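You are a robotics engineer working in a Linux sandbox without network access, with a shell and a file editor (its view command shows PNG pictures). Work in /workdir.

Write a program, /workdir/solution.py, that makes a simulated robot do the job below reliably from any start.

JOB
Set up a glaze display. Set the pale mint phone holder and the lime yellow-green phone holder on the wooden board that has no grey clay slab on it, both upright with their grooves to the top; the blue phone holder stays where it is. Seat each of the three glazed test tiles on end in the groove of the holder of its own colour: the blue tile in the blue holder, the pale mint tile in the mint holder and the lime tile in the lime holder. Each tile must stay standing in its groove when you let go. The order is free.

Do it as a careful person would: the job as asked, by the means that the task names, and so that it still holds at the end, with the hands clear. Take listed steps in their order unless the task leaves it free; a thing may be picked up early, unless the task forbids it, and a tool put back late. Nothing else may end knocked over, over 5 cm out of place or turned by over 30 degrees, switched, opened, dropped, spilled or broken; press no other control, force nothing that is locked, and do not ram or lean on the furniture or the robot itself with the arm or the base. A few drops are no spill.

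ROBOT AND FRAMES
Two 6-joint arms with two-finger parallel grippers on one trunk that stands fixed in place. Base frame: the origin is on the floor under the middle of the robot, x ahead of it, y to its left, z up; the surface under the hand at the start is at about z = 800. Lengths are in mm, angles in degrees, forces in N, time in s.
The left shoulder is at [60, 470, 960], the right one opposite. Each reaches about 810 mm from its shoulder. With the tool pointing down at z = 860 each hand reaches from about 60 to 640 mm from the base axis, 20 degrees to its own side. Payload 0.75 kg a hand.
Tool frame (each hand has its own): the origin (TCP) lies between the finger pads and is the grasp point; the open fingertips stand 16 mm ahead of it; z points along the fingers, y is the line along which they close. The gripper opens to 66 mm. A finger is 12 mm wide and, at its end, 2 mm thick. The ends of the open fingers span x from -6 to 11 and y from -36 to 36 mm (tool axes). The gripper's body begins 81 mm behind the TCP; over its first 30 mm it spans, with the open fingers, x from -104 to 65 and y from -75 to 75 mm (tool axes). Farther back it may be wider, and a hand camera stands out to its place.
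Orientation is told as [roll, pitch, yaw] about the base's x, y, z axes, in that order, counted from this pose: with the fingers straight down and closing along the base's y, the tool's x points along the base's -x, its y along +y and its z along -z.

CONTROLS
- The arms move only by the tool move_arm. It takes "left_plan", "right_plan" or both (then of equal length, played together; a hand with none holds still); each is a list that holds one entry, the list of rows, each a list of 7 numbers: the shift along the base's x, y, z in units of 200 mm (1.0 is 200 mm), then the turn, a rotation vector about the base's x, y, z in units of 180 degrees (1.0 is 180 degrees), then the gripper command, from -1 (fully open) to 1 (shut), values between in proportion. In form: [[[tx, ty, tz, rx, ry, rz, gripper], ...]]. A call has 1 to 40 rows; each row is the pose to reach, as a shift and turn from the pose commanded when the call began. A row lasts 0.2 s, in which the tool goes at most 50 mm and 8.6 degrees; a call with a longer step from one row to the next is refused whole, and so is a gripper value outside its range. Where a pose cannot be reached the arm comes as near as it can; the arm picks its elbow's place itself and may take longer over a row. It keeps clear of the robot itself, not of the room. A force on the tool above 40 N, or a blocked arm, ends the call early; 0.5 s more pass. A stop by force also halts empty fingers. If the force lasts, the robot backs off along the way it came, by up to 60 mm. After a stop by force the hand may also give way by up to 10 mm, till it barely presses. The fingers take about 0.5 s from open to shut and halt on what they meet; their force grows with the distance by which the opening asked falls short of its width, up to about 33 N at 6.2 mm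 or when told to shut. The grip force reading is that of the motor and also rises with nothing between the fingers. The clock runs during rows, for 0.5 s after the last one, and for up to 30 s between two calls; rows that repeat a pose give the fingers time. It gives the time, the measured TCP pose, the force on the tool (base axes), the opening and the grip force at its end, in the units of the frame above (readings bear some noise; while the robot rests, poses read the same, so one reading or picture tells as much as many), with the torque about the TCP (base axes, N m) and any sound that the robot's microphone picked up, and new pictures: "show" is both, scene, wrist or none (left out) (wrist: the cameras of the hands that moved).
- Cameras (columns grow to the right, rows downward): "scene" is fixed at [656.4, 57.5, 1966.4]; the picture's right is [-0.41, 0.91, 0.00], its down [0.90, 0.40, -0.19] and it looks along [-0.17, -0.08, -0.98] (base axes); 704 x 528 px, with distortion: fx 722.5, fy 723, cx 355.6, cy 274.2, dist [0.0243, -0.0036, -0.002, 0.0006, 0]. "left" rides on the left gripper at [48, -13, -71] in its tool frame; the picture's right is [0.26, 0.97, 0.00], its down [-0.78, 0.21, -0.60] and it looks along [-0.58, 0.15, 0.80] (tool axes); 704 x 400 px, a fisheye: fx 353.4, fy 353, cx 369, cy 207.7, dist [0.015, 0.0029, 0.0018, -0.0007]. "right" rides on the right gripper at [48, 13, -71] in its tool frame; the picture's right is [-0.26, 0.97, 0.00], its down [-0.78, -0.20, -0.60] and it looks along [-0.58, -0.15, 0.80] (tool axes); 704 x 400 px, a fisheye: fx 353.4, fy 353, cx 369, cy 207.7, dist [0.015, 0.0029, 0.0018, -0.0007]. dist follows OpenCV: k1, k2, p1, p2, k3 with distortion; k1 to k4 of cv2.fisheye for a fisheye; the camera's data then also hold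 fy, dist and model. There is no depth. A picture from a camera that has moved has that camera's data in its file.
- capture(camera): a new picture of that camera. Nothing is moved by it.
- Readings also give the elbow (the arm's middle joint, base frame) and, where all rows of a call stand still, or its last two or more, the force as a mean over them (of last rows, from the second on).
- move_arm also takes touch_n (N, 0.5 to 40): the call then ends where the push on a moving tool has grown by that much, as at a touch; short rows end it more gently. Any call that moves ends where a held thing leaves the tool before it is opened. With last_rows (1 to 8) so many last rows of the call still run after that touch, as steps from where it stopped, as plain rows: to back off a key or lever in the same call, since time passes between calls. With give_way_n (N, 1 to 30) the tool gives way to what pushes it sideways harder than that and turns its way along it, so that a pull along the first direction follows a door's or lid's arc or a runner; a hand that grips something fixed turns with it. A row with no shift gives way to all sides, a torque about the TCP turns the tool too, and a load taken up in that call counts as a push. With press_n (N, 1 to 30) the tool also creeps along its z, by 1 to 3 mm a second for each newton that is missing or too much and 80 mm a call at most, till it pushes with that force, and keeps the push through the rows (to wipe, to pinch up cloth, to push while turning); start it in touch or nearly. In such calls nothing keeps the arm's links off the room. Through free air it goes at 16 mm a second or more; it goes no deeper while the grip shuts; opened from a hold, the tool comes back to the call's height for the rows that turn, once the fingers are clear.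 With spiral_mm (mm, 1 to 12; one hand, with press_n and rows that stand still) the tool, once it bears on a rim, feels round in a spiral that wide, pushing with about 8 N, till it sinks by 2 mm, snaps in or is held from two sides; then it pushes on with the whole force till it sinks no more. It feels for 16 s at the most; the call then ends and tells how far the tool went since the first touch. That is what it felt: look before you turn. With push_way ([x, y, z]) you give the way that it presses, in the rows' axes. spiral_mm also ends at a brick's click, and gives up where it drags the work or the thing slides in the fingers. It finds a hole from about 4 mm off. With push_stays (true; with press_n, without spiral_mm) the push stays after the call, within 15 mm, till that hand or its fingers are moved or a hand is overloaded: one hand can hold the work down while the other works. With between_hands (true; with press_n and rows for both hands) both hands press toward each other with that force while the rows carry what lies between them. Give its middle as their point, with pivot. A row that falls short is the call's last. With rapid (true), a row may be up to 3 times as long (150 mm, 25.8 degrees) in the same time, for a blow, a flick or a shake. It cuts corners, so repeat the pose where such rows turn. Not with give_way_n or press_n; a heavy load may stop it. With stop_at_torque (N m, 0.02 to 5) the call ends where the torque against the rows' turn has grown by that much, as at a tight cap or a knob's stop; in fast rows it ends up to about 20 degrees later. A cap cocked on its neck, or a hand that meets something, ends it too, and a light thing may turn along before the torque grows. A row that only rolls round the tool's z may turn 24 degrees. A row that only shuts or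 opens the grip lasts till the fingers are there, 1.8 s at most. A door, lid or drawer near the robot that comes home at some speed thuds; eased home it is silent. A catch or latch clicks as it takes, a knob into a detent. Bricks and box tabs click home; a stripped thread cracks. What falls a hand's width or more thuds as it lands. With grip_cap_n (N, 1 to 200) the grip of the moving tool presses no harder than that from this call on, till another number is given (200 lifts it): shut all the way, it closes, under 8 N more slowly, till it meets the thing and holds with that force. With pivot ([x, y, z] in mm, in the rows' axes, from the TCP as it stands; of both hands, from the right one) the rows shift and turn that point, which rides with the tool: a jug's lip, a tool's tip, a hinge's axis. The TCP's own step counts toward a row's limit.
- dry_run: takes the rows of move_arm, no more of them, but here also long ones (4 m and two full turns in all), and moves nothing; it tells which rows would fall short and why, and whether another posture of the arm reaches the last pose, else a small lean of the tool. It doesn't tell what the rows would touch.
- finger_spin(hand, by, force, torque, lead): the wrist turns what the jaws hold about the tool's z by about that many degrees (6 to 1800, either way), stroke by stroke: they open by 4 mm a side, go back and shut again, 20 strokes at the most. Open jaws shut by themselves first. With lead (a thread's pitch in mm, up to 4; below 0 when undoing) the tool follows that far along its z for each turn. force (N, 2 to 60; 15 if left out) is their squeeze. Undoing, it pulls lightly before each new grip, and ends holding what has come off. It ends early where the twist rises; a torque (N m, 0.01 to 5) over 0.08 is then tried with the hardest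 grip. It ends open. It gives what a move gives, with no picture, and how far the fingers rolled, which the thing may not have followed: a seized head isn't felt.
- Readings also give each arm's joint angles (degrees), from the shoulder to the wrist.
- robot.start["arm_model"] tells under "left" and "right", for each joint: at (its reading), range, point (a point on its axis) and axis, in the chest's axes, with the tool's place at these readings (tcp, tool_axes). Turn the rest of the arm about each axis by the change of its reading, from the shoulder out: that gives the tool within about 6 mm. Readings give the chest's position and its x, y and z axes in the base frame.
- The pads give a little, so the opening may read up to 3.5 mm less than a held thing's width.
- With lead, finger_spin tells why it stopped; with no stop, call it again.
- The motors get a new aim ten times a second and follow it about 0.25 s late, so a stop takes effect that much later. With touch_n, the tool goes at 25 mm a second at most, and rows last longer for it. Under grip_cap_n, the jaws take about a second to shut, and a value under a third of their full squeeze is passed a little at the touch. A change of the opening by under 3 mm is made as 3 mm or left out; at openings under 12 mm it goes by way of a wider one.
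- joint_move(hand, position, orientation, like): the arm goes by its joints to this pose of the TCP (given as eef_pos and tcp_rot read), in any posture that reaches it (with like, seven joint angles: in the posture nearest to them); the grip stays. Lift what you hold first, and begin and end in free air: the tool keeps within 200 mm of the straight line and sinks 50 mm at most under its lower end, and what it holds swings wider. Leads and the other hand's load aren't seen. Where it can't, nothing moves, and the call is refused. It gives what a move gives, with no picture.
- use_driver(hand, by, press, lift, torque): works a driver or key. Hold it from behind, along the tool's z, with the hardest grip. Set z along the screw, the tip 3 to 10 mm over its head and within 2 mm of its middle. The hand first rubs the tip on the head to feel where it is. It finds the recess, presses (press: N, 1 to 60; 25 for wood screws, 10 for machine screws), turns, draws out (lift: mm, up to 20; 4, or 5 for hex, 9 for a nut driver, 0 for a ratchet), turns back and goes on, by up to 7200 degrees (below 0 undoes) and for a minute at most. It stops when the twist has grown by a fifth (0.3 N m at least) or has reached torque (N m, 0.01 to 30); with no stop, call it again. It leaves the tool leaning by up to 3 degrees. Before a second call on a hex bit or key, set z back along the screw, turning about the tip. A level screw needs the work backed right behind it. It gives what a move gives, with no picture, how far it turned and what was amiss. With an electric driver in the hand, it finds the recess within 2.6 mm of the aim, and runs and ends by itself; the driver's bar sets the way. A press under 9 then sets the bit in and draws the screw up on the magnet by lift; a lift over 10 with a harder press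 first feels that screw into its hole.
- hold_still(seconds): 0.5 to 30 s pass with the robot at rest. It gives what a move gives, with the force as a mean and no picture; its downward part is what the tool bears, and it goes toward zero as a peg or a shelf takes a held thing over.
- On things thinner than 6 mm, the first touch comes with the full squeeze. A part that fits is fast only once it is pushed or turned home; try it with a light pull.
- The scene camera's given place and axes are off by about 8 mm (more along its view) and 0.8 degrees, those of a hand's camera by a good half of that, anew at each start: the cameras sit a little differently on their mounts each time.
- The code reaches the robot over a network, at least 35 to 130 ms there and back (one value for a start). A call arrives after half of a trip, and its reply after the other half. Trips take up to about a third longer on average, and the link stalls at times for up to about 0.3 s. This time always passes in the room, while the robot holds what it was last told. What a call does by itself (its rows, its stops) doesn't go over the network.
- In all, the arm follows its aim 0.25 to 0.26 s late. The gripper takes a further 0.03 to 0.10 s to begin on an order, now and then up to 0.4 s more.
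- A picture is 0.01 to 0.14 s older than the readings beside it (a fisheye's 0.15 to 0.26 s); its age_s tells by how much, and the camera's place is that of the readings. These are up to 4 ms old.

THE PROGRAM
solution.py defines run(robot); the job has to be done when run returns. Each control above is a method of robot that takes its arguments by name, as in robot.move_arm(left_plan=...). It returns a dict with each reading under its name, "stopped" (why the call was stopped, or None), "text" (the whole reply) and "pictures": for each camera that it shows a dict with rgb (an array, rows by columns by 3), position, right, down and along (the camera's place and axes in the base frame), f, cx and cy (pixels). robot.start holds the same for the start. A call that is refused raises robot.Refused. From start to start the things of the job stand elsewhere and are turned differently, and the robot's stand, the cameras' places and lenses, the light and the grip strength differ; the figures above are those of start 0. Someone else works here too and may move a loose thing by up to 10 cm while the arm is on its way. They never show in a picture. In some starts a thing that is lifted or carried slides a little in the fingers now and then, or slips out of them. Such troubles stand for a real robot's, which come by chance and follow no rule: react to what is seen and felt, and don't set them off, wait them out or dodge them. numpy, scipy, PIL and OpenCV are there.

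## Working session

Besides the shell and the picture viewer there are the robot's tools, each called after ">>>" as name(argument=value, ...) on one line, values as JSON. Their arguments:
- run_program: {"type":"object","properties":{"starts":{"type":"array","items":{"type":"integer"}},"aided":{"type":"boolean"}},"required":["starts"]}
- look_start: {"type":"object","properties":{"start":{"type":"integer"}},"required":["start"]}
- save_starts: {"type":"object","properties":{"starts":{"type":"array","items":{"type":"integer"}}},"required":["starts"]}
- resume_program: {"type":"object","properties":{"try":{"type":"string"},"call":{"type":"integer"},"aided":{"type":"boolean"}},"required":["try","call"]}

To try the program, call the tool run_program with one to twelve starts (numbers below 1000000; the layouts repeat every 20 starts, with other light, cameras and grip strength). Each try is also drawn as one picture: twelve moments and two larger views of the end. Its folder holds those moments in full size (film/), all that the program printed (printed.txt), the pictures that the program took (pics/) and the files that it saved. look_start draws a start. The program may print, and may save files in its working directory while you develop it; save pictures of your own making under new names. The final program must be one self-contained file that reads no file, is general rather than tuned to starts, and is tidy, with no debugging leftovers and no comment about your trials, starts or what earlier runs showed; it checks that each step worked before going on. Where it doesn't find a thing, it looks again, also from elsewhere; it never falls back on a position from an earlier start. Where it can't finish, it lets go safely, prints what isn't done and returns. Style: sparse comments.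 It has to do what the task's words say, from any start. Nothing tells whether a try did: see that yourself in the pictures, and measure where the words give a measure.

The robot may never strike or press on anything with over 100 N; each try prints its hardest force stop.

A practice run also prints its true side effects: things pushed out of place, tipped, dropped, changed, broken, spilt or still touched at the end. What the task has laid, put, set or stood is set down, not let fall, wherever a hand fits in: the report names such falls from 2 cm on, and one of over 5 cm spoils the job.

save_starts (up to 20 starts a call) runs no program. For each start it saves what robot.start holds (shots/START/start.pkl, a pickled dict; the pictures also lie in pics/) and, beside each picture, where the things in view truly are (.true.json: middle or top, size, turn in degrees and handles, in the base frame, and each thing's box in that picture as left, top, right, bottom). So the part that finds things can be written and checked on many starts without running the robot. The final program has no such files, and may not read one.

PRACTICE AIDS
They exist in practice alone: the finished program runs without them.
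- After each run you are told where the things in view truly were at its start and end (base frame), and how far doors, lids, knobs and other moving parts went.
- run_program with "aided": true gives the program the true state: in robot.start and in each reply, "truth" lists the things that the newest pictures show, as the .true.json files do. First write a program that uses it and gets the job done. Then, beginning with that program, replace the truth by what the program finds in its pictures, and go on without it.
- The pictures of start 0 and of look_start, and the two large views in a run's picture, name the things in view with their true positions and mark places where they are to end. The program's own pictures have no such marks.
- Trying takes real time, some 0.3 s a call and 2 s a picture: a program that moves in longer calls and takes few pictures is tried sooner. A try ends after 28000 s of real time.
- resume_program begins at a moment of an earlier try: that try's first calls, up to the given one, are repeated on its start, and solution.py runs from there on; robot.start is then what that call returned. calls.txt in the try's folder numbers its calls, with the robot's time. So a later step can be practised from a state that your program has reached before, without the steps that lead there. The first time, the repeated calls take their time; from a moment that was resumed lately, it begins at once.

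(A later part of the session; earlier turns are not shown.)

>>> run_program(starts=[0,2,3,4,6,7], aided=true)

```text
start 0: the program ran to its end; ended at 25 s after 10 calls; force stops 0; side effects: none; picture: runs/010_start0/film.png
truly, at the start (base frame, mm): mint phone holder middle [634.0, 205.0, 820.0], turned -51.0 degrees; ware board top [500.0, -50.0, 812.0], turned -90.0 degrees; lime green phone holder middle [551.0, -261.0, 820.0], turned 106.0 degrees; blue test tile middle [260.0, -51.0, 803.0], turned 119.0 degrees; blue phone holder groove top [500.0, -50.0, 817.0], turned -90.0 degrees; mint test tile middle [304.0, 70.0, 803.0], turned 67.0 degrees; mint phone holder groove top [639.0, 199.0, 806.0], turned -51.0 degrees; lime test tile middle [463.0, -389.0, 803.0], turned -171.0 degrees; lime green phone holder groove top [549.0, -254.0, 805.0], turned 106.0 degrees; needle tool middle [400.0, 734.0, 805.0], turned -90.0 degrees; clay lump middle [587.0, 748.0, 821.0]; clay slab middle [570.0, 480.0, 815.0]; blue phone holder middle [500.0, -45.0, 830.0], turned -90.0 degrees; ware board middle [500.0, -50.0, 806.0], turned -90.0 degrees; slab board middle [615.0, 480.0, 806.0], turned -90.0 degrees; wooden pottery rib middle [681.0, 829.0, 802.0], turned -15.0 degrees
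truly, at the end (base frame, mm): mint phone holder middle [634.0, 205.0, 820.0], turned -51.0 degrees; ware board top [500.0, -50.0, 812.0], turned -90.0 degrees; lime green phone holder middle [551.0, -261.0, 820.0], turned 106.0 degrees; blue test tile middle [260.0, -51.0, 803.0], turned 119.0 degrees; blue phone holder groove top [500.0, -50.0, 817.0], turned -90.0 degrees; mint test tile middle [304.0, 70.0, 803.0], turned 67.0 degrees; mint phone holder groove top [639.0, 199.0, 806.0], turned -51.0 degrees; lime test tile middle [463.0, -389.0, 803.0], turned -171.0 degrees; lime green phone holder groove top [549.0, -254.0, 805.0], turned 106.0 degrees; needle tool middle [400.0, 734.0, 805.0], turned -90.0 degrees; bisque phone holder middle [550.0, -549.0, 818.0], turned -10.0 degrees; clay lump middle [587.0, 748.0, 821.0]; clay slab middle [570.0, 480.0, 815.0]; phone charging pad middle [630.0, -715.0, 805.0], turned -90.0 degrees; slab board middle [615.0, 480.0, 806.0], turned -90.0 degrees; kiln power switch middle [567.0, -945.0, 961.0], turned to -12.0 degrees (shut -12.0, open 12.0)
truly, parts that move: kiln power switch turns from -12 (shut) to 12 (open) degrees: -12 at the start, -12 to -12 on the way, -12 at the end; banding wheel turns from 0 (shut) to 360 (open) degrees: 0 at the start, 0 to 0 on the way, 0 at the end
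== survey call 2
  [3] fit scene wb:1.00 bh:0.78 lh:0.67 mh:0.98 bt:0.94 lt:1.00 mt:1.00 wob 
== calibrate right call 3
  [6] r t=14.4 n=37  miss [-0.8  1.8  0.4] [0.2 0.2 0.2] q [  53.   33.   75.  -35.   53. -110.] F [0.4, 0.6, -1.5] w 66.0
   choose blue holder [1.  0.2]
  [7] fit right wb:1.00 bh:0.97 lh:0.74 mh:0.89 wob [-0.2 -1.2 -0.   0.3  0.2  0.3]
       blue holder  [505.3 -49.  829.8] yaw -90.1 tilt 0.0 z0 811.8 | err [ 5.3 -4.  -0.2] yaw -90.0 tilt 0 z0 812.0 
   mount [ 5.  -1.4  1.3 -0.4  0.2  0.3]
== calibrate left call 7
  [10] r t=25.2 n=37  miss [-0.4  0.2 -0.5] [0.3 0.1 0.1] q [-35. -12. 113.   0.  79.  -0.] F [1.6, 0.9, 1.5] w 66.0
   TROUBLE a pose is out of the left arm's reach
Traceback (most recent call last):
  File "solution.py", line 1258, in run
    try: _run(R)
         ~~~~^^^
  File "solution.py", line 1204, in run
    Job(robot).work()
    ~~~~~~~~~~~~~~~^^
  File "solution.py", line 1186, in work
    self.calibrate(hand)
    ~~~~~~~~~~~~~~^^^^^^
  File "solution.py", line 1224, in f
    r=o(s,*a,**k)
  File "solution.py", line 1224, in f
    r=o(s,*a,**k)
  File "solution.py", line 1042, in calibrate
    self.travel(hand, frame(eye - axes @ world.mounts[hand][:3, 3], axes))
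    ~~~~~~~~~~~^^^^^^^^^^^^^^^^^^^^^^^^^^^^^^^^^^^^^^^^^^^^^^^^^^^^^^^^^^^
  File "solution.py", line 945, in travel
    self.arms[hand].follow(self.planner.route(hand, self.angles_for(hand, pose), margin))
                                                    ~~~~~~~~~~~~~~~^^^^^^^^^^^^
  File "solution.py", line 938, in angles_for
    raise Trouble(f"a pose is out of the {hand} arm's reach")
<run_path>.Trouble: a pose is out of the left arm's reach
cpu 1 calls 10

start 2: the program ran to its end; ended at 313 s after 153 calls; force stops 0; side effects: none; picture: runs/010_start2/film.png
truly, at the start (base frame, mm): mint phone holder middle [579.0, 225.0, 820.0], turned -84.0 degrees; ware board top [500.0, 0.0, 812.0], turned -90.0 degrees; lime green phone holder middle [526.0, -364.0, 820.0], turned -146.0 degrees; blue test tile middle [298.0, -98.0, 803.0], turned -179.0 degrees; blue phone holder groove top [500.0, 0.0, 817.0], turned -90.0 degrees; mint test tile middle [299.0, 122.0, 803.0], turned 94.0 degrees; mint phone holder groove top [580.0, 217.0, 806.0], turned -84.0 degrees; lime test tile middle [260.0, -316.0, 803.0], turned -92.0 degrees; lime green phone holder groove top [520.0, -368.0, 805.0], turned -146.0 degrees; needle tool middle [400.0, 784.0, 805.0], turned -90.0 degrees; clay lump middle [587.0, 798.0, 821.0]; clay slab middle [570.0, 530.0, 815.0]; slab board middle [615.0, 530.0, 806.0], turned -90.0 degrees; blue phone holder middle [500.0, 5.0, 830.0], turned -90.0 degrees; slab guide stick middle [680.0, 522.0, 815.0], turned -90.0 degrees; ware board middle [500.0, 0.0, 806.0], turned -90.0 degrees
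truly, at the end (base frame, mm): mint phone holder middle [445.0, 98.0, 832.0], turned -180.0 degrees; ware board top [500.0, 0.0, 812.0], turned -90.0 degrees; lime green phone holder middle [446.0, -97.0, 832.0], turned 0.0 degrees; blue test tile middle [298.0, -100.0, 803.0], turned 180.0 degrees; blue phone holder groove top [500.0, 0.0, 817.0], turned -90.0 degrees; mint test tile middle [450.0, 96.0, 852.0], turned 0.0 degrees; mint phone holder groove top [436.0, 98.0, 818.0], turned -180.0 degrees; lime test tile middle [470.0, -108.0, 846.0], turned 179.0 degrees; lime green phone holder groove top [453.0, -97.0, 817.0], turned 0.0 degrees; bisque phone holder middle [550.0, -499.0, 818.0], turned -10.0 degrees; clay slab middle [570.0, 530.0, 815.0]; kiln power switch middle [567.0, -895.0, 961.0], turned to -12.0 degrees (shut -12.0, open 12.0); slab board middle [615.0, 530.0, 806.0], turned -90.0 degrees; phone charging pad middle [630.0, -665.0, 805.0], turned -90.0 degrees; slab guide stick middle [680.0, 522.0, 815.0], turned -90.0 degrees
truly, parts that move: banding wheel turns from 0 (shut) to 360 (open) degrees: 0 at the start, 0 to 0 on the way, 0 at the end; kiln door latch turns from 0 (shut) to 90 (open) degrees: -0 at the start, -0 to -0 on the way, -0 at the end; kiln power switch turns from -12 (shut) to 12 (open) degrees: -12 at the start, -12 to -12 on the way, -12 at the end
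 yaw -75.3 tilt 91.2 z0 811.4 | err [-15.8   1.    5.1] yaw -180.0 tilt 46 z0 817.0 
       mint tile H [431.8  93.7 864.5] yaw 138.5 tilt 89.7 z0 826.9 | err [-4.2 -3.3 -4.5] yaw -45.0 tilt 89 z0 832.0 own [ 2.   0.1 -0.3 -0.3  1.2 -0.1]
  [141] l t=291.7 n=4 PRESS miss [ 0.4 -1.1  0.4] [-0.3  0.1  0. ] q [ 60.  29.  99. -63.  45. -79.] F [0.8, -3.4, 4.2] w 49.0
  [142] l t=293.3 n=2 PRESS miss [ 1.2 -1.   2.6] [-0.4 -0.4  0.1] q [ 60.  29.  99. -64.  45. -78.] F [2.2, -2.5, 6.1] w 49.0
  [143] l t=294.9 n=2 PRESS miss [ 1.9 -1.8  6.7] [-0.4 -0.8 -0.2] q [ 60.  29.  99. -65.  45. -78.] F [0.1, -3.7, 9.0] w 49.0
  [145] fit left wb:0.94 bh:0.72 mh:0.92 wob [ 0.7 -1.1 -0.8 -0.1 -0.   0.3]
       blue holder  [494.9   0.8 830.3] yaw -89.8 tilt 0.2 z0 812.2 | err [-5.1 -4.2  0.3] yaw -90.0 tilt 0 z0 812.0 
       mint holder  [440.4  93.5 831.7] yaw 179.4 tilt 0.2 z0 811.6 | err [-4.6 -4.5 -0.3] yaw -180.0 tilt 0 z0 812.0 
       lime tile  [ 454.2 -103.9  851.1] yaw -75.2 tilt 91.2 z0 811.4 | err [-15.8   4.1   5.1] yaw 179.0 tilt 45 z0 817.0 
       mint tile H [434.7  91.7 851. ] yaw -31.1 tilt 90.8 z0 813.2 | err [-4.3 -3.3 -5. ] yaw -176.0 tilt 90 z0 818.0 own [ 2.   0.1 -0.3 -0.3  1.2 -0.1]
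  [146] grip 66.0 65.9 0.1
  [147] l t=300.2 n=7  miss [ 1.3 -0.9  3.8] [-0.2 -0.2 -0.1] q [ 64.  23. 102. -61.  50. -80.] F [0.8, 0.5, -0.4] w 65.9
  [148] fit left wb:0.88 bh:0.86 mh:0.71 wob [-0.2 -1.3 -1.  -0.1 -0.1  0.3]
       mint holder  [440.   93.2 831.4] yaw 179.4 tilt 0.2 z0 811.3 | err [-5.  -4.8 -0.6] yaw -180.0 tilt 0 z0 812.0 
       lime tile  [ 454.3 -104.   851.1] yaw -76.5 tilt 91.1 z0 811.4 | err [-15.7   4.    5.1] yaw 179.0 tilt 45 z0 817.0 
       mint tile  [434.7  91.7 851. ] yaw -31.1 tilt 90.8 z0 813.2 | err [-15.3  -4.3  -1. ] yaw 0.0 tilt 59 z0 818.0 
   TROUBLE the mint tile is not where it should be
the mint tile is not where it should be
== recover call 148
  [149] l t=302.8 n=5  miss [-0.4  1.1  0.5] [ 0.  -0.1  0.2] q [ 69.  17. 103. -58.  56. -81.] F [-1.6, 4.8, -3.3] w 65.9
  [152] l t=313.2 n=38  miss [ 0.  -0.3 -0.8] [-0.3  0.2  0.1] q [-35. -12. 113.   0.  79.   0.] F [1.1, 1.5, -1.3] w 65.9
== survey call 152
  [153] fit scene wb:0.97 bh:0.94 lh:0.67 mh:0.96 bt:0.67 wob 
       lime tile  [ 454.3 -104.   851.1] yaw -76.6 tilt 91.1 z0 811.4 | err [-15.7   4.    5.1] yaw 179.0 tilt 45 z0 817.0 
       mint tile  [434.7  91.7 851. ] yaw -31.1 tilt 90.8 z0 813.2 | err [-15.3  -4.3  -1. ] yaw 0.0 tilt 59 z0 818.0 
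cpu 18 calls 153

start 3: the program ran to its end; ended at 301 s after 150 calls; force stops 0; side effects: none; picture: runs/010_start3/film.png
truly, at the start (base frame, mm): mint phone holder middle [529.0, 212.0, 820.0], turned 99.0 degrees; ware board top [500.0, 0.0, 812.0], turned -90.0 degrees; lime green phone holder middle [559.0, -253.0, 820.0], turned -93.0 degrees; blue test tile middle [332.0, -65.0, 803.0], turned 137.0 degrees; blue phone holder groove top [500.0, 0.0, 817.0], turned -90.0 degrees; mint test tile middle [363.0, 258.0, 803.0], turned 124.0 degrees; mint phone holder groove top [528.0, 220.0, 806.0], turned 99.0 degrees; lime test tile middle [422.0, -337.0, 803.0], turned -16.0 degrees; lime green phone holder groove top [559.0, -260.0, 805.0], turned -93.0 degrees; needle tool middle [400.0, 784.0, 805.0], turned -90.0 degrees; clay lump middle [587.0, 798.0, 821.0]; blue phone holder middle [500.0, 5.0, 830.0], turned -90.0 degrees; ware board middle [500.0, 0.0, 806.0], turned -90.0 degrees; clay slab middle [570.0, 530.0, 815.0]; wooden pottery rib middle [680.0, 879.0, 802.0], turned -15.0 degrees; slab board middle [615.0, 530.0, 806.0], turned -90.0 degrees
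truly, at the end (base frame, mm): mint phone holder middle [443.0, 99.0, 832.0], turned 1.0 degrees; ware board top [500.0, 0.0, 812.0], turned -90.0 degrees; lime green phone holder middle [445.0, -94.0, 832.0], turned 1.0 degrees; blue test tile middle [501.0, -1.0, 855.0], turned -100.0 degrees; blue phone holder groove top [500.0, 0.0, 817.0], turned -90.0 degrees; mint test tile middle [450.0, 98.0, 856.0], turned 171.0 degrees; mint phone holder groove top [451.0, 99.0, 818.0], turned 1.0 degrees; lime test tile middle [452.0, -95.0, 855.0], turned -161.0 degrees; lime green phone holder groove top [452.0, -93.0, 817.0], turned 1.0 degrees; bisque phone holder middle [550.0, -499.0, 818.0], turned -10.0 degrees; clay slab middle [570.0, 530.0, 815.0]; kiln power switch middle [567.0, -895.0, 961.0], turned to -12.0 degrees (shut -12.0, open 12.0); slab board middle [615.0, 530.0, 806.0], turned -90.0 degrees; phone charging pad middle [630.0, -665.0, 805.0], turned -90.0 degrees; slab guide stick middle [680.0, 522.0, 815.0], turned -90.0 degrees
truly, parts that move: kiln power switch turns from -12 (shut) to 12 (open) degrees: -12 at the start, -12 to -12 on the way, -12 at the end; banding wheel turns from 0 (shut) to 360 (open) degrees: 0 at the start, 0 to 0 on the way, 0 at the end
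 yaw 124.5 tilt 87.7 z0 811.5 | err [-11.    0.9  -4.4] yaw 168.0 tilt 90 z0 817.0 
       mint tile H [439.5  99.8 865.8] yaw 90.2 tilt 90.0 z0 828.2 | err [-8.5  0.8 -5.2] yaw -70.0 tilt 90 z0 833.0 own [-0.1 -0.4 -0.6 -0.5  0.2  0. ]
  [139] l t=281.8 n=4 PRESS miss [0.6 0.4 1.1] [ 0.2  0.1 -0.1] q [ 59.  29.  97. -62.  45. -79.] F [-0.3, -4.3, 5.3] w 49.0
  [140] l t=283.4 n=2 PRESS miss [ 0.1 -0.4  2.6] [ 0.1 -0.2 -0.3] q [ 59.  30.  98. -63.  45. -78.] F [1.0, -2.5, 6.2] w 49.0
  [141] l t=285.0 n=2 PRESS miss [ 0.8 -0.9  6.4] [-0.1 -0.3 -0.4] q [ 59.  30.  98. -64.  45. -78.] F [-3.9, 2.8, 8.6] w 49.0
  [143] fit left wb:1.00 lh:0.97 mh:0.90 bt:0.16 wob [ 0.8  1.1 -0.  -0.1  0.3  0.2]
       mint holder  [432.6 100.5 832. ] yaw 0.7 tilt 0.2 z0 811.9 | err [-10.4   1.5   0. ] yaw 1.0 tilt 0 z0 812.0 
       blue tile  [493.7  -6.3 852.9] yaw -71.3 tilt 82.7 z0 814.1 | err [-7.3 -5.3 -2.1] yaw -99.0 tilt 90 z0 817.0 
       lime tile  [441.1 -94.2 850.6] yaw 123.1 tilt 87.8 z0 811.5 | err [-10.9   0.8  -4.4] yaw 169.0 tilt 90 z0 817.0 
       mint tile H [441.   99.3 850.9] yaw 7.1 tilt 90.4 z0 813.4 | err [-9.   1.3 -5.1] yaw -84.0 tilt 90 z0 818.0 own [-0.1 -0.4 -0.6 -0.5  0.2  0. ]
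  [144] grip 66.0 65.7 0.0
  [145] l t=290.4 n=7  miss [ 0.6  0.3 -0.2] [0.1 0.2 0.1] q [ 63.  23. 101. -60.  49. -80.] F [-3.6, 7.5, -4.1] w 65.7
  [146] fit left wb:1.00 lh:0.98 mh:0.91 bt:0.21 lt:0.94 mt:0.93 wob [ 1.2  0.8  0.2 -0.1  0.2  0.2]
       mint holder  [432.7  98.9 831.6] yaw 0.1 tilt 0.2 z0 811.4 | err [-10.3  -0.1  -0.4] yaw 1.0 tilt 0 z0 812.0 
       blue tile  [493.7  -6.1 852.9] yaw -71.3 tilt 82.8 z0 814.1 | err [-7.3 -5.1 -2.1] yaw -100.0 tilt 90 z0 817.0 
       lime tile  [441.1 -94.  850.8] yaw 117.8 tilt 88.1 z0 811.7 | err [-10.9   1.   -4.2] yaw -161.0 tilt 90 z0 817.0 
       mint tile  [441.2  98.9 851.4] yaw -161.9 tilt 89.5 z0 813.8 | err [-8.8  0.9 -4.6] yaw 171.0 tilt 90 z0 818.0 
== survey call 146
  [149] l t=301.1 n=38  miss [ 0.6  1.1 -3.6] [-0.2  0.7 -0.1] q [-35. -11. 113.  -0.  79.  -0.] F [5.6, 5.0, -2.0] w 65.7
  [150] fit scene wb:1.00 lh:0.98 mh:0.70 wob 
       blue tile  [493.7  -6.1 852.9] yaw -71.3 tilt 82.8 z0 814.1 | err [-7.3 -5.1 -2.1] yaw -100.0 tilt 90 z0 817.0 
       lime tile  [441.1 -94.  850.8] yaw 117.8 tilt 88.1 z0 811.7 | err [-10.9   1.   -4.2] yaw -161.0 tilt 90 z0 817.0 
       mint tile  [441.2  98.9 851.4] yaw -161.5 tilt 89.6 z0 813.8 | err [-8.8  0.9 -4.6] yaw 171.0 tilt 90 z0 818.0 
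cpu 17 calls 150

start 4: the program ran to its end; ended at 378 s after 186 calls; force stops 0; side effects: none; picture: runs/010_start4/film.png
truly, at the start (base frame, mm): mint phone holder middle [619.0, 225.0, 820.0], turned 97.0 degrees; ware board top [550.0, 0.0, 812.0], turned -90.0 degrees; lime green phone holder middle [604.0, -280.0, 820.0], turned 159.0 degrees; blue test tile middle [317.0, 0.0, 803.0], turned 77.0 degrees; blue phone holder groove top [550.0, 0.0, 817.0], turned -90.0 degrees; mint test tile middle [494.0, 346.0, 803.0], turned 10.0 degrees; mint phone holder groove top [618.0, 233.0, 806.0], turned 97.0 degrees; lime test tile middle [346.0, -354.0, 803.0], turned -146.0 degrees; lime green phone holder groove top [598.0, -278.0, 805.0], turned 159.0 degrees; needle tool middle [450.0, 784.0, 805.0], turned -90.0 degrees; clay lump middle [637.0, 798.0, 821.0]; blue phone holder middle [550.0, 5.0, 830.0], turned -90.0 degrees; ware board middle [550.0, 0.0, 806.0], turned -90.0 degrees; clay slab middle [620.0, 530.0, 815.0]; slab board middle [665.0, 530.0, 806.0], turned -90.0 degrees
truly, at the end (base frame, mm): mint phone holder middle [492.0, 95.0, 832.0], turned 0.0 degrees; ware board top [550.0, 0.0, 812.0], turned -90.0 degrees; lime green phone holder middle [496.0, -96.0, 832.0], turned 178.0 degrees; blue test tile middle [552.0, -16.0, 848.0], turned -90.0 degrees; blue phone holder groove top [550.0, 0.0, 817.0], turned -90.0 degrees; mint test tile middle [499.0, 96.0, 856.0], turned -10.0 degrees; mint phone holder groove top [501.0, 95.0, 818.0], turned 0.0 degrees; lime test tile middle [494.0, -96.0, 855.0], turned 167.0 degrees; lime green phone holder groove top [489.0, -96.0, 817.0], turned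 178.0 degrees; bisque phone holder middle [600.0, -499.0, 818.0], turned -10.0 degrees; clay slab middle [620.0, 530.0, 815.0]; kiln power switch middle [617.0, -895.0, 961.0], turned to -12.0 degrees (shut -12.0, open 12.0); phone charging pad middle [680.0, -665.0, 805.0], turned -90.0 degrees; slab board middle [665.0, 530.0, 806.0], turned -90.0 degrees
truly, parts that move: banding wheel turns from 0 (shut) to 360 (open) degrees: 0 at the start, 0 to 0 on the way, 0 at the end; kiln power switch turns from -12 (shut) to 12 (open) degrees: -12 at the start, -12 to -12 on the way, -12 at the end
-0.4  0.3 -0. ]
       mint holder  [490.6 100.5 831.7] yaw -0.0 tilt 0.1 z0 811.7 | err [-1.4  5.5 -0.3] yaw 0.0 tilt 0 z0 812.0 
       blue tile  [551.7 -10.  852.7] yaw 131.8 tilt 96.6 z0 812.9 | err [-0.3  6.   4.7] yaw -90.0 tilt 50 z0 817.0 
       lime tile  [490.3 -93.7 855.7] yaw -44.6 tilt 89.5 z0 818.0 | err [-3.7  2.3  0.7] yaw 146.0 tilt 90 z0 817.0 
       mint tile H [498.7 100.9 864.8] yaw -138.6 tilt 89.7 z0 827.2 | err [0.7 4.9 0.8] yaw -178.0 tilt 89 z0 826.0 own [-0.1 -0.   1.5 -0.5 -0.5  0.3]
  [177] l t=362.9 n=4 PRESS miss [1.9 0.2 4.5] [-0.1 -0.3  0.2] q [ 51.  34.  90. -59.  44. -84.] F [-0.5, 1.2, 8.6] w 48.9
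  [179] fit left wb:0.96 lh:1.00 mh:1.00 wob [-0.6 -2.6 -0.3 -0.4  0.3  0.1]
       mint holder  [490.7 100.2 831.6] yaw -0.0 tilt 0.1 z0 811.6 | err [-1.3  5.2 -0.4] yaw 0.0 tilt 0 z0 812.0 
       blue tile  [551.8 -10.  852.7] yaw 132.2 tilt 96.6 z0 812.9 | err [-0.2  6.   4.7] yaw -90.0 tilt 50 z0 817.0 
       lime tile  [490.3 -93.7 855.7] yaw -44.8 tilt 89.5 z0 818.0 | err [-3.7  2.3  0.7] yaw -45.0 tilt 90 z0 817.0 
       mint tile H [500.  100.8 856.1] yaw -43.4 tilt 90.3 z0 818.5 | err [-0.   4.8  0.1] yaw -179.0 tilt 90 z0 818.0 own [-0.2  0.   1.8 -0.6 -0.6  0.3]
  [180] grip 66.0 65.9 0.0
  [181] l t=368.1 n=7  miss [ 0.1 -1.8  1.9] [-0.5 -0.2 -0.1] q [ 55.  27.  94. -57.  48. -84.] F [5.8, -8.6, 0.2] w 65.9
  [182] fit left wb:0.98 lh:1.00 mh:0.95 lt:1.00 mt:0.95 wob [-0.6 -2.7 -0.  -0.1  0.2 -0.3]
       mint holder  [490.7  99.4 831.3] yaw -0.6 tilt 0.1 z0 811.3 | err [-1.3  4.4 -0.7] yaw 0.0 tilt 0 z0 812.0 
       blue tile  [551.4 -10.3 852.8] yaw 132.6 tilt 96.5 z0 813.0 | err [-0.6  5.7  4.8] yaw -90.0 tilt 50 z0 817.0 
       lime tile  [491.4 -93.9 855.4] yaw -104.5 tilt 90.2 z0 817.5 | err [-2.6  2.1  0.4] yaw 167.0 tilt 90 z0 817.0 
       mint tile  [499.  101.4 855.5] yaw 24.5 tilt 93.7 z0 817.2 | err [-0.   5.4 -0.5] yaw -10.0 tilt 90 z0 818.0 
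== survey call 182
  [185] l t=378.3 n=37  miss [ 0.5 -0.3  0.8] [ 0.3 -0.2  0.2] q [-35. -12. 113.  -0.  79.   0.] F [-0.5, -0.7, -1.3] w 65.9
  [186] fit scene wb:1.00 lh:0.90 mh:0.79 wob 
       blue tile  [551.4 -10.2 852.8] yaw 132.9 tilt 96.5 z0 813.0 | err [-0.6  5.8  4.8] yaw -90.0 tilt 50 z0 817.0 
       lime tile  [491.4 -93.9 855.3] yaw -106.9 tilt 90.2 z0 817.5 | err [-2.6  2.1  0.3] yaw 167.0 tilt 90 z0 817.0 
       mint tile  [498.9 101.3 855.6] yaw 23.1 tilt 93.8 z0 817.3 | err [-0.1  5.3 -0.4] yaw -10.0 tilt 90 z0 818.0 
cpu 20 calls 186

start 6: the program ran to its end; ended at 315 s after 158 calls; force stops 0; side effects: none; picture: runs/010_start6/film.png
truly, at the start (base frame, mm): mint phone holder middle [551.0, 263.0, 820.0], turned 67.0 degrees; ware board top [500.0, 0.0, 812.0], turned -90.0 degrees; lime green phone holder middle [496.0, -328.0, 820.0], turned -77.0 degrees; blue test tile middle [269.0, -123.0, 803.0], turned 121.0 degrees; blue phone holder groove top [500.0, 0.0, 817.0], turned -90.0 degrees; mint test tile middle [377.0, 345.0, 803.0], turned 82.0 degrees; mint phone holder groove top [554.0, 271.0, 806.0], turned 67.0 degrees; lime test tile middle [350.0, -333.0, 803.0], turned 70.0 degrees; lime green phone holder groove top [498.0, -335.0, 805.0], turned -77.0 degrees; needle tool middle [400.0, 784.0, 805.0], turned -90.0 degrees; clay lump middle [587.0, 798.0, 821.0]; blue phone holder middle [500.0, 5.0, 830.0], turned -90.0 degrees; clay slab middle [570.0, 530.0, 815.0]; wooden pottery rib middle [681.0, 879.0, 802.0], turned -15.0 degrees; ware board middle [500.0, 0.0, 806.0], turned -90.0 degrees; slab board middle [615.0, 530.0, 806.0], turned -90.0 degrees
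truly, at the end (base frame, mm): mint phone holder middle [444.0, 103.0, 832.0], turned 0.0 degrees; ware board top [500.0, 0.0, 812.0], turned -90.0 degrees; lime green phone holder middle [444.0, -95.0, 832.0], turned 1.0 degrees; blue test tile middle [503.0, 5.0, 855.0], turned -98.0 degrees; blue phone holder groove top [500.0, 1.0, 817.0], turned -89.0 degrees; mint test tile middle [471.0, 102.0, 848.0], turned 180.0 degrees; mint phone holder groove top [452.0, 102.0, 818.0], turned 0.0 degrees; lime test tile middle [468.0, -103.0, 846.0], turned -179.0 degrees; lime green phone holder groove top [451.0, -95.0, 817.0], turned 1.0 degrees; bisque phone holder middle [550.0, -499.0, 818.0], turned -10.0 degrees; clay slab middle [570.0, 530.0, 815.0]; kiln power switch middle [567.0, -895.0, 961.0], turned to -12.0 degrees (shut -12.0, open 12.0); slab board middle [615.0, 530.0, 806.0], turned -90.0 degrees; phone charging pad middle [630.0, -665.0, 805.0], turned -90.0 degrees; slab guide stick middle [680.0, 522.0, 815.0], turned -90.0 degrees
truly, parts that move: banding wheel turns from 0 (shut) to 360 (open) degrees: 0 at the start, 0 to 0 on the way, 0 at the end; kiln power switch turns from -12 (shut) to 12 (open) degrees: -12 at the start, -12 to -12 on the way, -12 at the end
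tile  [448.6 -93.7 848. ] yaw -68.9 tilt 90.5 z0 809.9 | err [-20.4   3.3   2. ] yaw -178.0 tilt 46 z0 817.0 
       mint tile H [448.1 106.3 865.9] yaw 148.3 tilt 89.7 z0 828.3 | err [-3.9  2.3  0.9] yaw 51.0 tilt 91 z0 827.0 own [-3.1  0.3  0.3 -0.6  1.3 -0.4]
  [148] l t=296.6 n=4 PRESS miss [ 1.3 -0.9  4.2] [-0.2 -0.5 -0.3] q [ 58.  30.  97. -66.  47. -84.] F [-3.1, 4.1, 9.1] w 49.0
  [150] fit left wb:1.00 lh:0.72 mh:0.93 bt:0.15 mt:1.00 wob [-0.5  1.1  0.6 -0.5  0.8  0.1]
       mint holder  [441.2 106.2 831.8] yaw -0.1 tilt 0.3 z0 811.6 | err [-2.8  3.2 -0.2] yaw 0.0 tilt 0 z0 812.0 
       blue tile  [500.3   4.7 853.2] yaw -129.0 tilt 88.9 z0 815.2 | err [-2.7 -0.3 -1.8] yaw -97.0 tilt 90 z0 817.0 
       lime tile  [448.6 -93.7 848. ] yaw -68.8 tilt 90.5 z0 809.9 | err [-20.4   6.3   2. ] yaw -178.0 tilt 46 z0 817.0 
       mint tile H [450.5 104.7 856.2] yaw -1.2 tilt 90.9 z0 818.7 | err [-3.5  2.7  0.2] yaw 30.0 tilt 92 z0 818.0 own [-3.   0.3  0.7 -0.7  1.7 -0.4]
  [151] grip 66.0 65.7 0.1
  [152] l t=301.9 n=7  miss [ 0.4  0.  -0.3] [ 0.2 -0.2  0.1] q [ 62.  23. 100. -63.  51. -86.] F [-3.3, 5.3, -2.1] w 65.7
  [153] fit left wb:0.99 lh:0.80 mh:0.92 bt:0.17 wob [-0.4  0.9  1.4 -0.3  0.8  0.1]
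       mint holder  [441.7 105.6 831.5] yaw -0.7 tilt 0.3 z0 811.3 | err [-2.3  2.6 -0.5] yaw 0.0 tilt 0 z0 812.0 
       blue tile  [500.3   5.3 853.2] yaw -128.1 tilt 88.9 z0 815.2 | err [-2.7  0.3 -1.8] yaw -98.0 tilt 90 z0 817.0 
       lime tile  [448.7 -93.5 848. ] yaw -77.8 tilt 90.4 z0 809.7 | err [-19.3   9.5   2. ] yaw -179.0 tilt 46 z0 817.0 
       mint tile  [450.5 103.2 856.2] yaw 69.0 tilt 91.1 z0 817.4 | err [-20.5   1.2   8.2] yaw 180.0 tilt 48 z0 818.0 
   TROUBLE the mint tile is not where it should be
the mint tile is not where it should be
== recover call 153
  [154] l t=304.6 n=5  miss [-0.8 -0.1 -1.4] [0.1 0.4 0.2] q [ 67.  18. 102. -59.  57. -88.] F [3.1, -8.1, -0.9] w 65.7
  [157] l t=314.9 n=38  miss [-0.3  1.1 -1.8] [-0.   0.2 -0. ] q [-35. -12. 113.  -0.  79.  -0.] F [2.7, 2.6, -0.4] w 65.7
== survey call 157
  [158] fit scene wb:0.97 lh:0.69 mh:0.50 wob 
       blue tile  [500.2   5.3 853.2] yaw -128.8 tilt 88.9 z0 815.2 | err [-2.8  0.3 -1.8] yaw -98.0 tilt 90 z0 817.0 
       lime tile  [448.7 -93.5 848. ] yaw -77.4 tilt 90.4 z0 809.7 | err [-19.3   9.5   2. ] yaw -179.0 tilt 46 z0 817.0 
       mint tile  [450.5 103.2 856.2] yaw 69.3 tilt 91.1 z0 817.4 | err [-20.5   1.2   8.2] yaw 180.0 tilt 48 z0 818.0 
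cpu 18 calls 158

start 7: the program ran to its end; ended at 38 s after 15 calls; force stops 1, the hardest at 40 N; side effects: none; picture: runs/010_start7/film.png
truly, at the start (base frame, mm): mint phone holder middle [567.0, 202.0, 820.0], turned 176.0 degrees; ware board top [550.0, 0.0, 812.0], turned -90.0 degrees; lime green phone holder middle [591.0, -271.0, 820.0], turned 141.0 degrees; blue test tile middle [357.0, -60.0, 803.0], turned 173.0 degrees; blue phone holder groove top [550.0, 0.0, 817.0], turned -90.0 degrees; mint test tile middle [342.0, 153.0, 803.0], turned 77.0 degrees; mint phone holder groove top [559.0, 203.0, 806.0], turned 176.0 degrees; lime test tile middle [410.0, -352.0, 803.0], turned 90.0 degrees; lime green phone holder groove top [586.0, -267.0, 805.0], turned 141.0 degrees; needle tool middle [450.0, 784.0, 805.0], turned -90.0 degrees; clay lump middle [637.0, 798.0, 821.0]; clay slab middle [620.0, 530.0, 815.0]; blue phone holder middle [550.0, 5.0, 830.0], turned -90.0 degrees; ware board middle [550.0, 0.0, 806.0], turned -90.0 degrees; slab board middle [665.0, 530.0, 806.0], turned -90.0 degrees
truly, at the end (base frame, mm): mint phone holder middle [567.0, 202.0, 820.0], turned 176.0 degrees; ware board top [550.0, 0.0, 812.0], turned -90.0 degrees; lime green phone holder middle [591.0, -271.0, 820.0], turned 141.0 degrees; blue test tile middle [357.0, -60.0, 803.0], turned 173.0 degrees; blue phone holder groove top [550.0, 0.0, 817.0], turned -90.0 degrees; mint test tile middle [342.0, 153.0, 803.0], turned 77.0 degrees; mint phone holder groove top [559.0, 203.0, 806.0], turned 176.0 degrees; lime test tile middle [410.0, -352.0, 803.0], turned 90.0 degrees; lime green phone holder groove top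 [586.0, -267.0, 805.0], turned 141.0 degrees; blue phone holder middle [550.0, 5.0, 830.0], turned -90.0 degrees; ware board middle [550.0, 0.0, 806.0], turned -90.0 degrees; dark green phone holder middle [779.0, 86.0, 817.0], turned -93.0 degrees; bisque phone holder middle [600.0, -499.0, 818.0], turned -10.0 degrees; banding wheel middle [740.0, -320.0, 854.0], turned to 0.0 degrees (shut 0.0, open 360.0); kiln power switch middle [617.0, -895.0, 961.0], turned to -12.0 degrees (shut -12.0, open 12.0); banding wheel base middle [740.0, -320.0, 820.0], turned -90.0 degrees
truly, parts that move: banding wheel turns from 0 (shut) to 360 (open) degrees: 0 at the start, 0 to 0 on the way, 0 at the end; phone side button slides from 0 (shut) to 1 (open) mm: -0 at the start, -0 to -0 on the way, -0 at the end; kiln power switch turns from -12 (shut) to 12 (open) degrees: -12 at the start, -12 to -12 on the way, -12 at the end
  -0.1  0.9] [ 0.  -0.2  0.1] q [  53.   60.   26.  -30.   73. -123.] F [7.6, 9.7, 1.2] w 66.1
   choose blue holder [1.  0.2]
  [7] fit right wb:1.00 bh:0.94 lh:0.96 mh:0.49 wob [-1.   0.9 -0.4 -0.3 -0.7  0.1]
       blue holder  [557.7   3.9 829.8] yaw -90.3 tilt 0.0 z0 811.8 | err [ 7.7 -1.1 -0.2] yaw -90.0 tilt 0 z0 812.0 
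   mount [-5.9  1.4  7.2 -0.1 -0.2  0.8]
== calibrate left call 7
  [10] r t=25.6 n=39  miss [-0.2  0.9 -1.6] [0.3 0.3 0.1] q [-35. -12. 113.   0.  79.  -0.] F [0.2, -1.2, -1.9] w 66.1
  [13] l t=36.0 n=39  miss [-0.9  0.2 -3.3] [ 0.2 -0.  -0.2] q [  52.   58.   30.  -29.   71. -124.] F [18.0, -24.4, 3.0] w 66.1
   choose blue holder [1.  0.3]
  [14] fit left wb:0.98 bh:0.99 lh:0.56 mh:0.58 wob [ 1.8  0.7  0.6 -0.1  0.5 -0.3]
       blue holder  [551.8   3.1 829.8] yaw -90.1 tilt 0.0 z0 811.8 | err [ 1.8 -1.9 -0.2] yaw -90.0 tilt 0 z0 812.0 
   mount [-5.7 -1.   6.5 -0.2  0.3 -0.1]
== survey call 14
   !! 15 stopped in row 4 (left hand): the force on the tool passed its limit at 40 N (the readings are from after the stop); the commanded pose is now the measured one
   TROUBLE the left arm stopped: stopped in row 4 (left hand): the force on the tool passed its limit at 40 N (the readings are from after the stop); the commanded pose is now the measured one
Traceback (most recent call last):
  File "solution.py", line 1258, in run
    try: _run(R)
         ~~~~^^^
  File "solution.py", line 1204, in run
    Job(robot).work()
    ~~~~~~~~~~~~~~~^^
  File "solution.py", line 1189, in work
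    self.survey()
    ~~~~~~~~~~~^^
  File "solution.py", line 1224, in f
    r=o(s,*a,**k)
  File "solution.py", line 1014, in survey
    self.park(hand)
    ~~~~~~~~~^^^^^^
  File "solution.py", line 979, in park
    self.arms[hand].follow(self.planner.route(hand, self.rest_angles(hand), 30))
    ~~~~~~~~~~~~~~~~~~~~~~^^^^^^^^^^^^^^^^^^^^^^^^^^^^^^^^^^^^^^^^^^^^^^^^^^^^^^
  File "solution.py", line 1224, in f
    r=o(s,*a,**k)
  File "solution.py", line 433, in follow
    self.play(poses + [poses[-1]] * 3 + ([self.aim(path[-1], 0)] if free else []))
    ~~~~~~~~~^^^^^^^^^^^^^^^^^^^^^^^^^^^^^^^^^^^^^^^^^^^^^^^^^^^^^^^^^^^^^^^^^^^^^
  File "solution.py", line 424, in play
    raise Trouble(f"the {self.hand} arm stopped: {reply['stopped']}")
<run_path>.Trouble: the left arm stopped: stopped in row 4 (left hand): the force on the tool passed its limit at 40 N (the readings are from after the stop); the commanded pose is now the measured one
cpu 2 calls 15
```

```bash
cd /workdir && for s in 2 3 4 6; do echo "#### $s"; grep -E "^==|TROUBLE|plan |choose|grip|!!" runs/010_start$s/printed.txt | cut -c1-150 | grep -v "== survey" | awk '!/grip 66/' | head -60; done | cut -c1-130
```

```text
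#### 2
== calibrate right call 3
   choose blue holder [1.  0.2]
== calibrate left call 7
   choose blue holder [1.  0.3]
== set_holder mint holder call 18
   plan mint holder left cost 2.61 tool z [0.24, 0.03, -0.97] goal [444.8  91.6 811.3]
   choose mint holder [1.  0.3]
   plan mint holder left cost 2.62 tool z [0.24, 0.03, -0.97] goal [445.3  92.  811.3]
  [27] grip 0 40.6 31.1
  [36] grip 53.6 53.5 0.0
== set_holder lime holder call 40
   plan lime holder right cost 3.23 tool z [-0.13, 0.2, -0.97] goal [ 444.7 -101.3  812.2]
   choose lime holder [0.9 0.4]
   plan lime holder right cost 3.36 tool z [0.27, -0.38, -0.88] goal [ 445.  -101.2  812.2]
   choose lime holder [0.9 0.3]
   plan lime holder right cost 3.36 tool z [0.26, -0.39, -0.88] goal [ 445.1 -101.   812.2]
  [50] grip 0 35.0 30.7
  [59] grip 48.0 48.0 0.0
== seat_tile blue tile call 63
   plan blue tile right cost 5.80 tool z [0.44, 0.0, -0.9] goal [498.7  -4.1 854.4]
   choose blue tile [1. 0.]
   plan blue tile right cost 5.81 tool z [0.44, 0.0, -0.9] goal [498.4  -3.8 854.4]
  [73] grip 0 49.0 31.3
   TROUBLE the blue holder is not where it should be
== recover call 78
== seat_tile blue tile call 89
   TROUBLE no way to take the blue tile and set it in place
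== recover call 89
== seat_tile blue tile call 90
   TROUBLE no way to take the blue tile and set it in place
== recover call 90
== seat_tile lime tile call 91
   plan lime tile right cost 1.23 tool z [-0.02, -0.56, -0.83] goal [ 450.2 -101.4  854.5]
   choose lime tile [1. 0.]
   plan lime tile right cost 1.20 tool z [-0.02, -0.56, -0.83] goal [ 450.3 -101.4  854.5]
  [99] grip 0 49.1 31.5
   TROUBLE the lime tile is not where it should be
== recover call 116
== seat_tile mint tile call 121
   plan mint tile left cost 0.98 tool z [0.04, -0.67, -0.74] goal [433.9  94.2 855.5]
   choose mint tile [1. 0.]
   plan mint tile left cost 0.96 tool z [0.03, -0.67, -0.74] goal [432.5  93.7 855.5]
  [130] grip 0 49.0 31.0
   TROUBLE the mint tile is not where it should be
== recover call 148
#### 3
== calibrate right call 3
   choose blue holder [1.  0.3]
== calibrate left call 7
   choose blue holder [1.  0.2]
== set_holder mint holder call 18
   plan mint holder left cost 1.96 tool z [0.24, 0.03, -0.97] goal [437.   91.2 811.2]
   choose mint holder [1.  0.3]
   plan mint holder left cost 1.88 tool z [0.24, 0.04, -0.97] goal [434.2  92.2 811.4]
  [27] grip 0 40.7 32.9
  [37] grip 53.7 53.6 0.1
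== set_holder lime holder call 41
   plan lime holder right cost 2.45 tool z [0.24, -0.01, -0.97] goal [ 436.8 -100.6  812.1]
   choose lime holder [0.9 0.4]
   plan lime holder right cost 2.49 tool z [0.24, -0.01, -0.97] goal [ 436.6 -100.8  812.1]
  [50] grip 0 35.0 33.0
  [59] grip 48.0 47.9 0.2
== seat_tile blue tile call 63
   plan blue tile right cost 1.42 tool z [0.41, -0.38, -0.83] goal [489.5  -3.2 854.4]
   choose blue tile [1. 0.]
   plan blue tile right cost 1.37 tool z [0.41, -0.38, -0.83] goal [489.   -2.8 854.4]
  [72] grip 0 49.0 32.9
== seat_tile lime tile call 91
   plan lime tile right cost 1.10 tool z [0.64, -0.18, -0.74] goal [437.9 -95.5 854.7]
   choose lime tile [1. 0.]
   plan lime tile right cost 1.07 tool z [0.64, -0.19, -0.74] goal [438.  -95.5 854.7]
  [99] grip 0 49.0 32.7
== seat_tile mint tile call 121
   plan mint tile left cost 2.06 tool z [0.38, -0.56, -0.74] goal [438.9  97.4 855.7]
   choose mint tile [1. 0.]
   plan mint tile left cost 1.86 tool z [0.37, -0.55, -0.74] goal [439.4  96.6 855.8]
  [129] grip 0 49.0 32.8
#### 4
== calibrate right call 3
   choose blue holder [1.  0.3]
== calibrate left call 7
   choose blue holder [1.  0.2]
== set_holder mint holder call 18
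   plan mint holder left cost 2.84 tool z [0.47, 0.05, -0.88] goal [498.   97.2 811.4]
   choose mint holder [1.  0.4]
   plan mint holder left cost 2.69 tool z [0.47, 0.05, -0.88] goal [497.6  96.9 811.4]
  [27] grip 0 40.6 32.9
  [37] grip 53.6 53.6 0.0
== set_holder lime holder call 41
   plan lime holder right cost 3.02 tool z [0.43, -0.18, -0.88] goal [490.7 -97.8 812.9]
   choose lime holder [0.9 0.1]
   plan lime holder right cost 5.20 tool z [0.09, 0.23, -0.97] goal [491.1 -98.  812.9]
   choose lime holder [0.9 0.2]
   plan lime holder right cost 5.20 tool z [0.09, 0.23, -0.97] goal [491.1 -98.1 812.9]
  [53] grip 0 21.1 33.3
  [61] grip 33.9 33.9 0.0
== seat_tile blue tile call 65
   plan blue tile left cost 1.82 tool z [-0.13, -0.54, -0.83] goal [549.8  -1.7 854.4]
   choose blue tile [1. 0.]
   plan blue tile left cost 1.95 tool z [-0.14, -0.54, -0.83] goal [549.4  -2.3 854.4]
  [74] grip 0 48.9 33.1
   TROUBLE the blue tile is not where it should be
== recover call 91
== seat_tile lime tile call 94
   plan lime tile right cost 3.73 tool z [-0.46, -0.31, -0.83] goal [486.4 -99.6 854.4]
   choose lime tile [1. 0.]
   plan lime tile right cost 3.74 tool z [-0.46, -0.31, -0.83] goal [486.5 -99.7 854.4]
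  [102] grip 0 48.9 32.4
   TROUBLE the lime holder is not where it should be
== recover call 106
== seat_tile lime tile call 114
   plan lime tile right cost 3.71 tool z [-0.46, -0.31, -0.83] goal [485.3 -96.3 854.4]
   choose lime tile [1. 0.]
   plan lime tile right cost 3.71 tool z [-0.47, -0.3, -0.83] goal [485.3 -96.2 854.4]
  [122] grip 0 48.9 32.7
   TROUBLE the lime holder is not where it should be
== recover call 126
== seat_tile lime tile call 133
   plan lime tile right cost 3.71 tool z [-0.47, -0.29, -0.83] goal [485.7 -95.8 854.3]
   choose lime tile [1. 0.]
   plan lime tile right cost 3.70 tool z [-0.47, -0.3, -0.83] goal [485.7 -95.8 854.3]
  [141] grip 0 48.9 32.8
== seat_tile mint tile call 158
   plan mint tile left cost 1.22 tool z [0.66, 0.11, -0.74] goal [501.7  99.1 855.3]
   choose mint tile [0.9 0. ]
   plan mint tile left cost 1.37 tool z [0.66, 0.11, -0.74] goal [502.   99.2 855.3]
  [166] grip 0 48.9 32.8
#### 6
== calibrate right call 3
   choose blue holder [1.  0.2]
== calibrate left call 7
   choose blue holder [1.  0.2]
== set_holder mint holder call 18
   plan mint holder left cost 2.66 tool z [0.22, -0.09, -0.97] goal [441.8  97.9 811.8]
   choose mint holder [0.9 0.3]
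   plan mint holder left cost 2.66 tool z [0.22, -0.1, -0.97] goal [442.6  97.5 811.8]
  [25] grip 0 40.7 30.9
  [33] grip 53.7 53.6 0.1
== set_holder lime holder call 38
   plan lime holder right cost 2.75 tool z [-0.05, 0.24, -0.97] goal [441.  -95.3 812.4]
   choose lime holder [0.9 0.4]
   plan lime holder right cost 2.87 tool z [-0.0, -0.0, -1.0] goal [441.  -93.3 812.4]
   choose lime holder [0.9 0.3]
   plan lime holder right cost 2.88 tool z [-0.0, -0.0, -1.0] goal [441.2 -93.3 812.4]
  [47] grip 0 35.0 31.5
  [55] grip 48.0 47.9 0.2
== seat_tile blue tile call 60
   plan blue tile right cost 0.86 tool z [-0.34, 0.58, -0.74] goal [498.3   2.2 854.5]
   choose blue tile [0.3 0. ]
   TROUBLE the blue tile is not where it was
== recover call 63
== seat_tile blue tile call 67
   plan blue tile right cost 1.72 tool z [0.32, -0.46, -0.83] goal [497.5   2.9 854.5]
   choose blue tile [1. 0.]
   plan blue tile right cost 1.68 tool z [0.32, -0.46, -0.83] goal [497.7   3.3 854.6]
  [76] grip 0 49.0 30.9
== seat_tile lime tile call 95
   plan lime tile right cost 1.08 tool z [0.19, 0.53, -0.83] goal [446.2 -96.5 854.5]
   choose lime tile [0.9 0. ]
   plan lime tile right cost 1.01 tool z [0.22, 0.63, -0.74] goal [447.3 -93.8 854.6]
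  [104] grip 0 49.0 30.7
   TROUBLE the lime tile is not where it should be
== recover call 122
== seat_tile mint tile call 127
   plan mint tile left cost 0.63 tool z [0.09, 0.66, -0.74] goal [448.6 102.1 855.5]
   choose mint tile [1. 0.]
   plan mint tile left cost 0.62 tool z [0.09, 0.66, -0.74] goal [448.5 102.1 855.5]
  [135] grip 0 49.0 30.7
   TROUBLE the mint tile is not where it should be
== recover call 153
```

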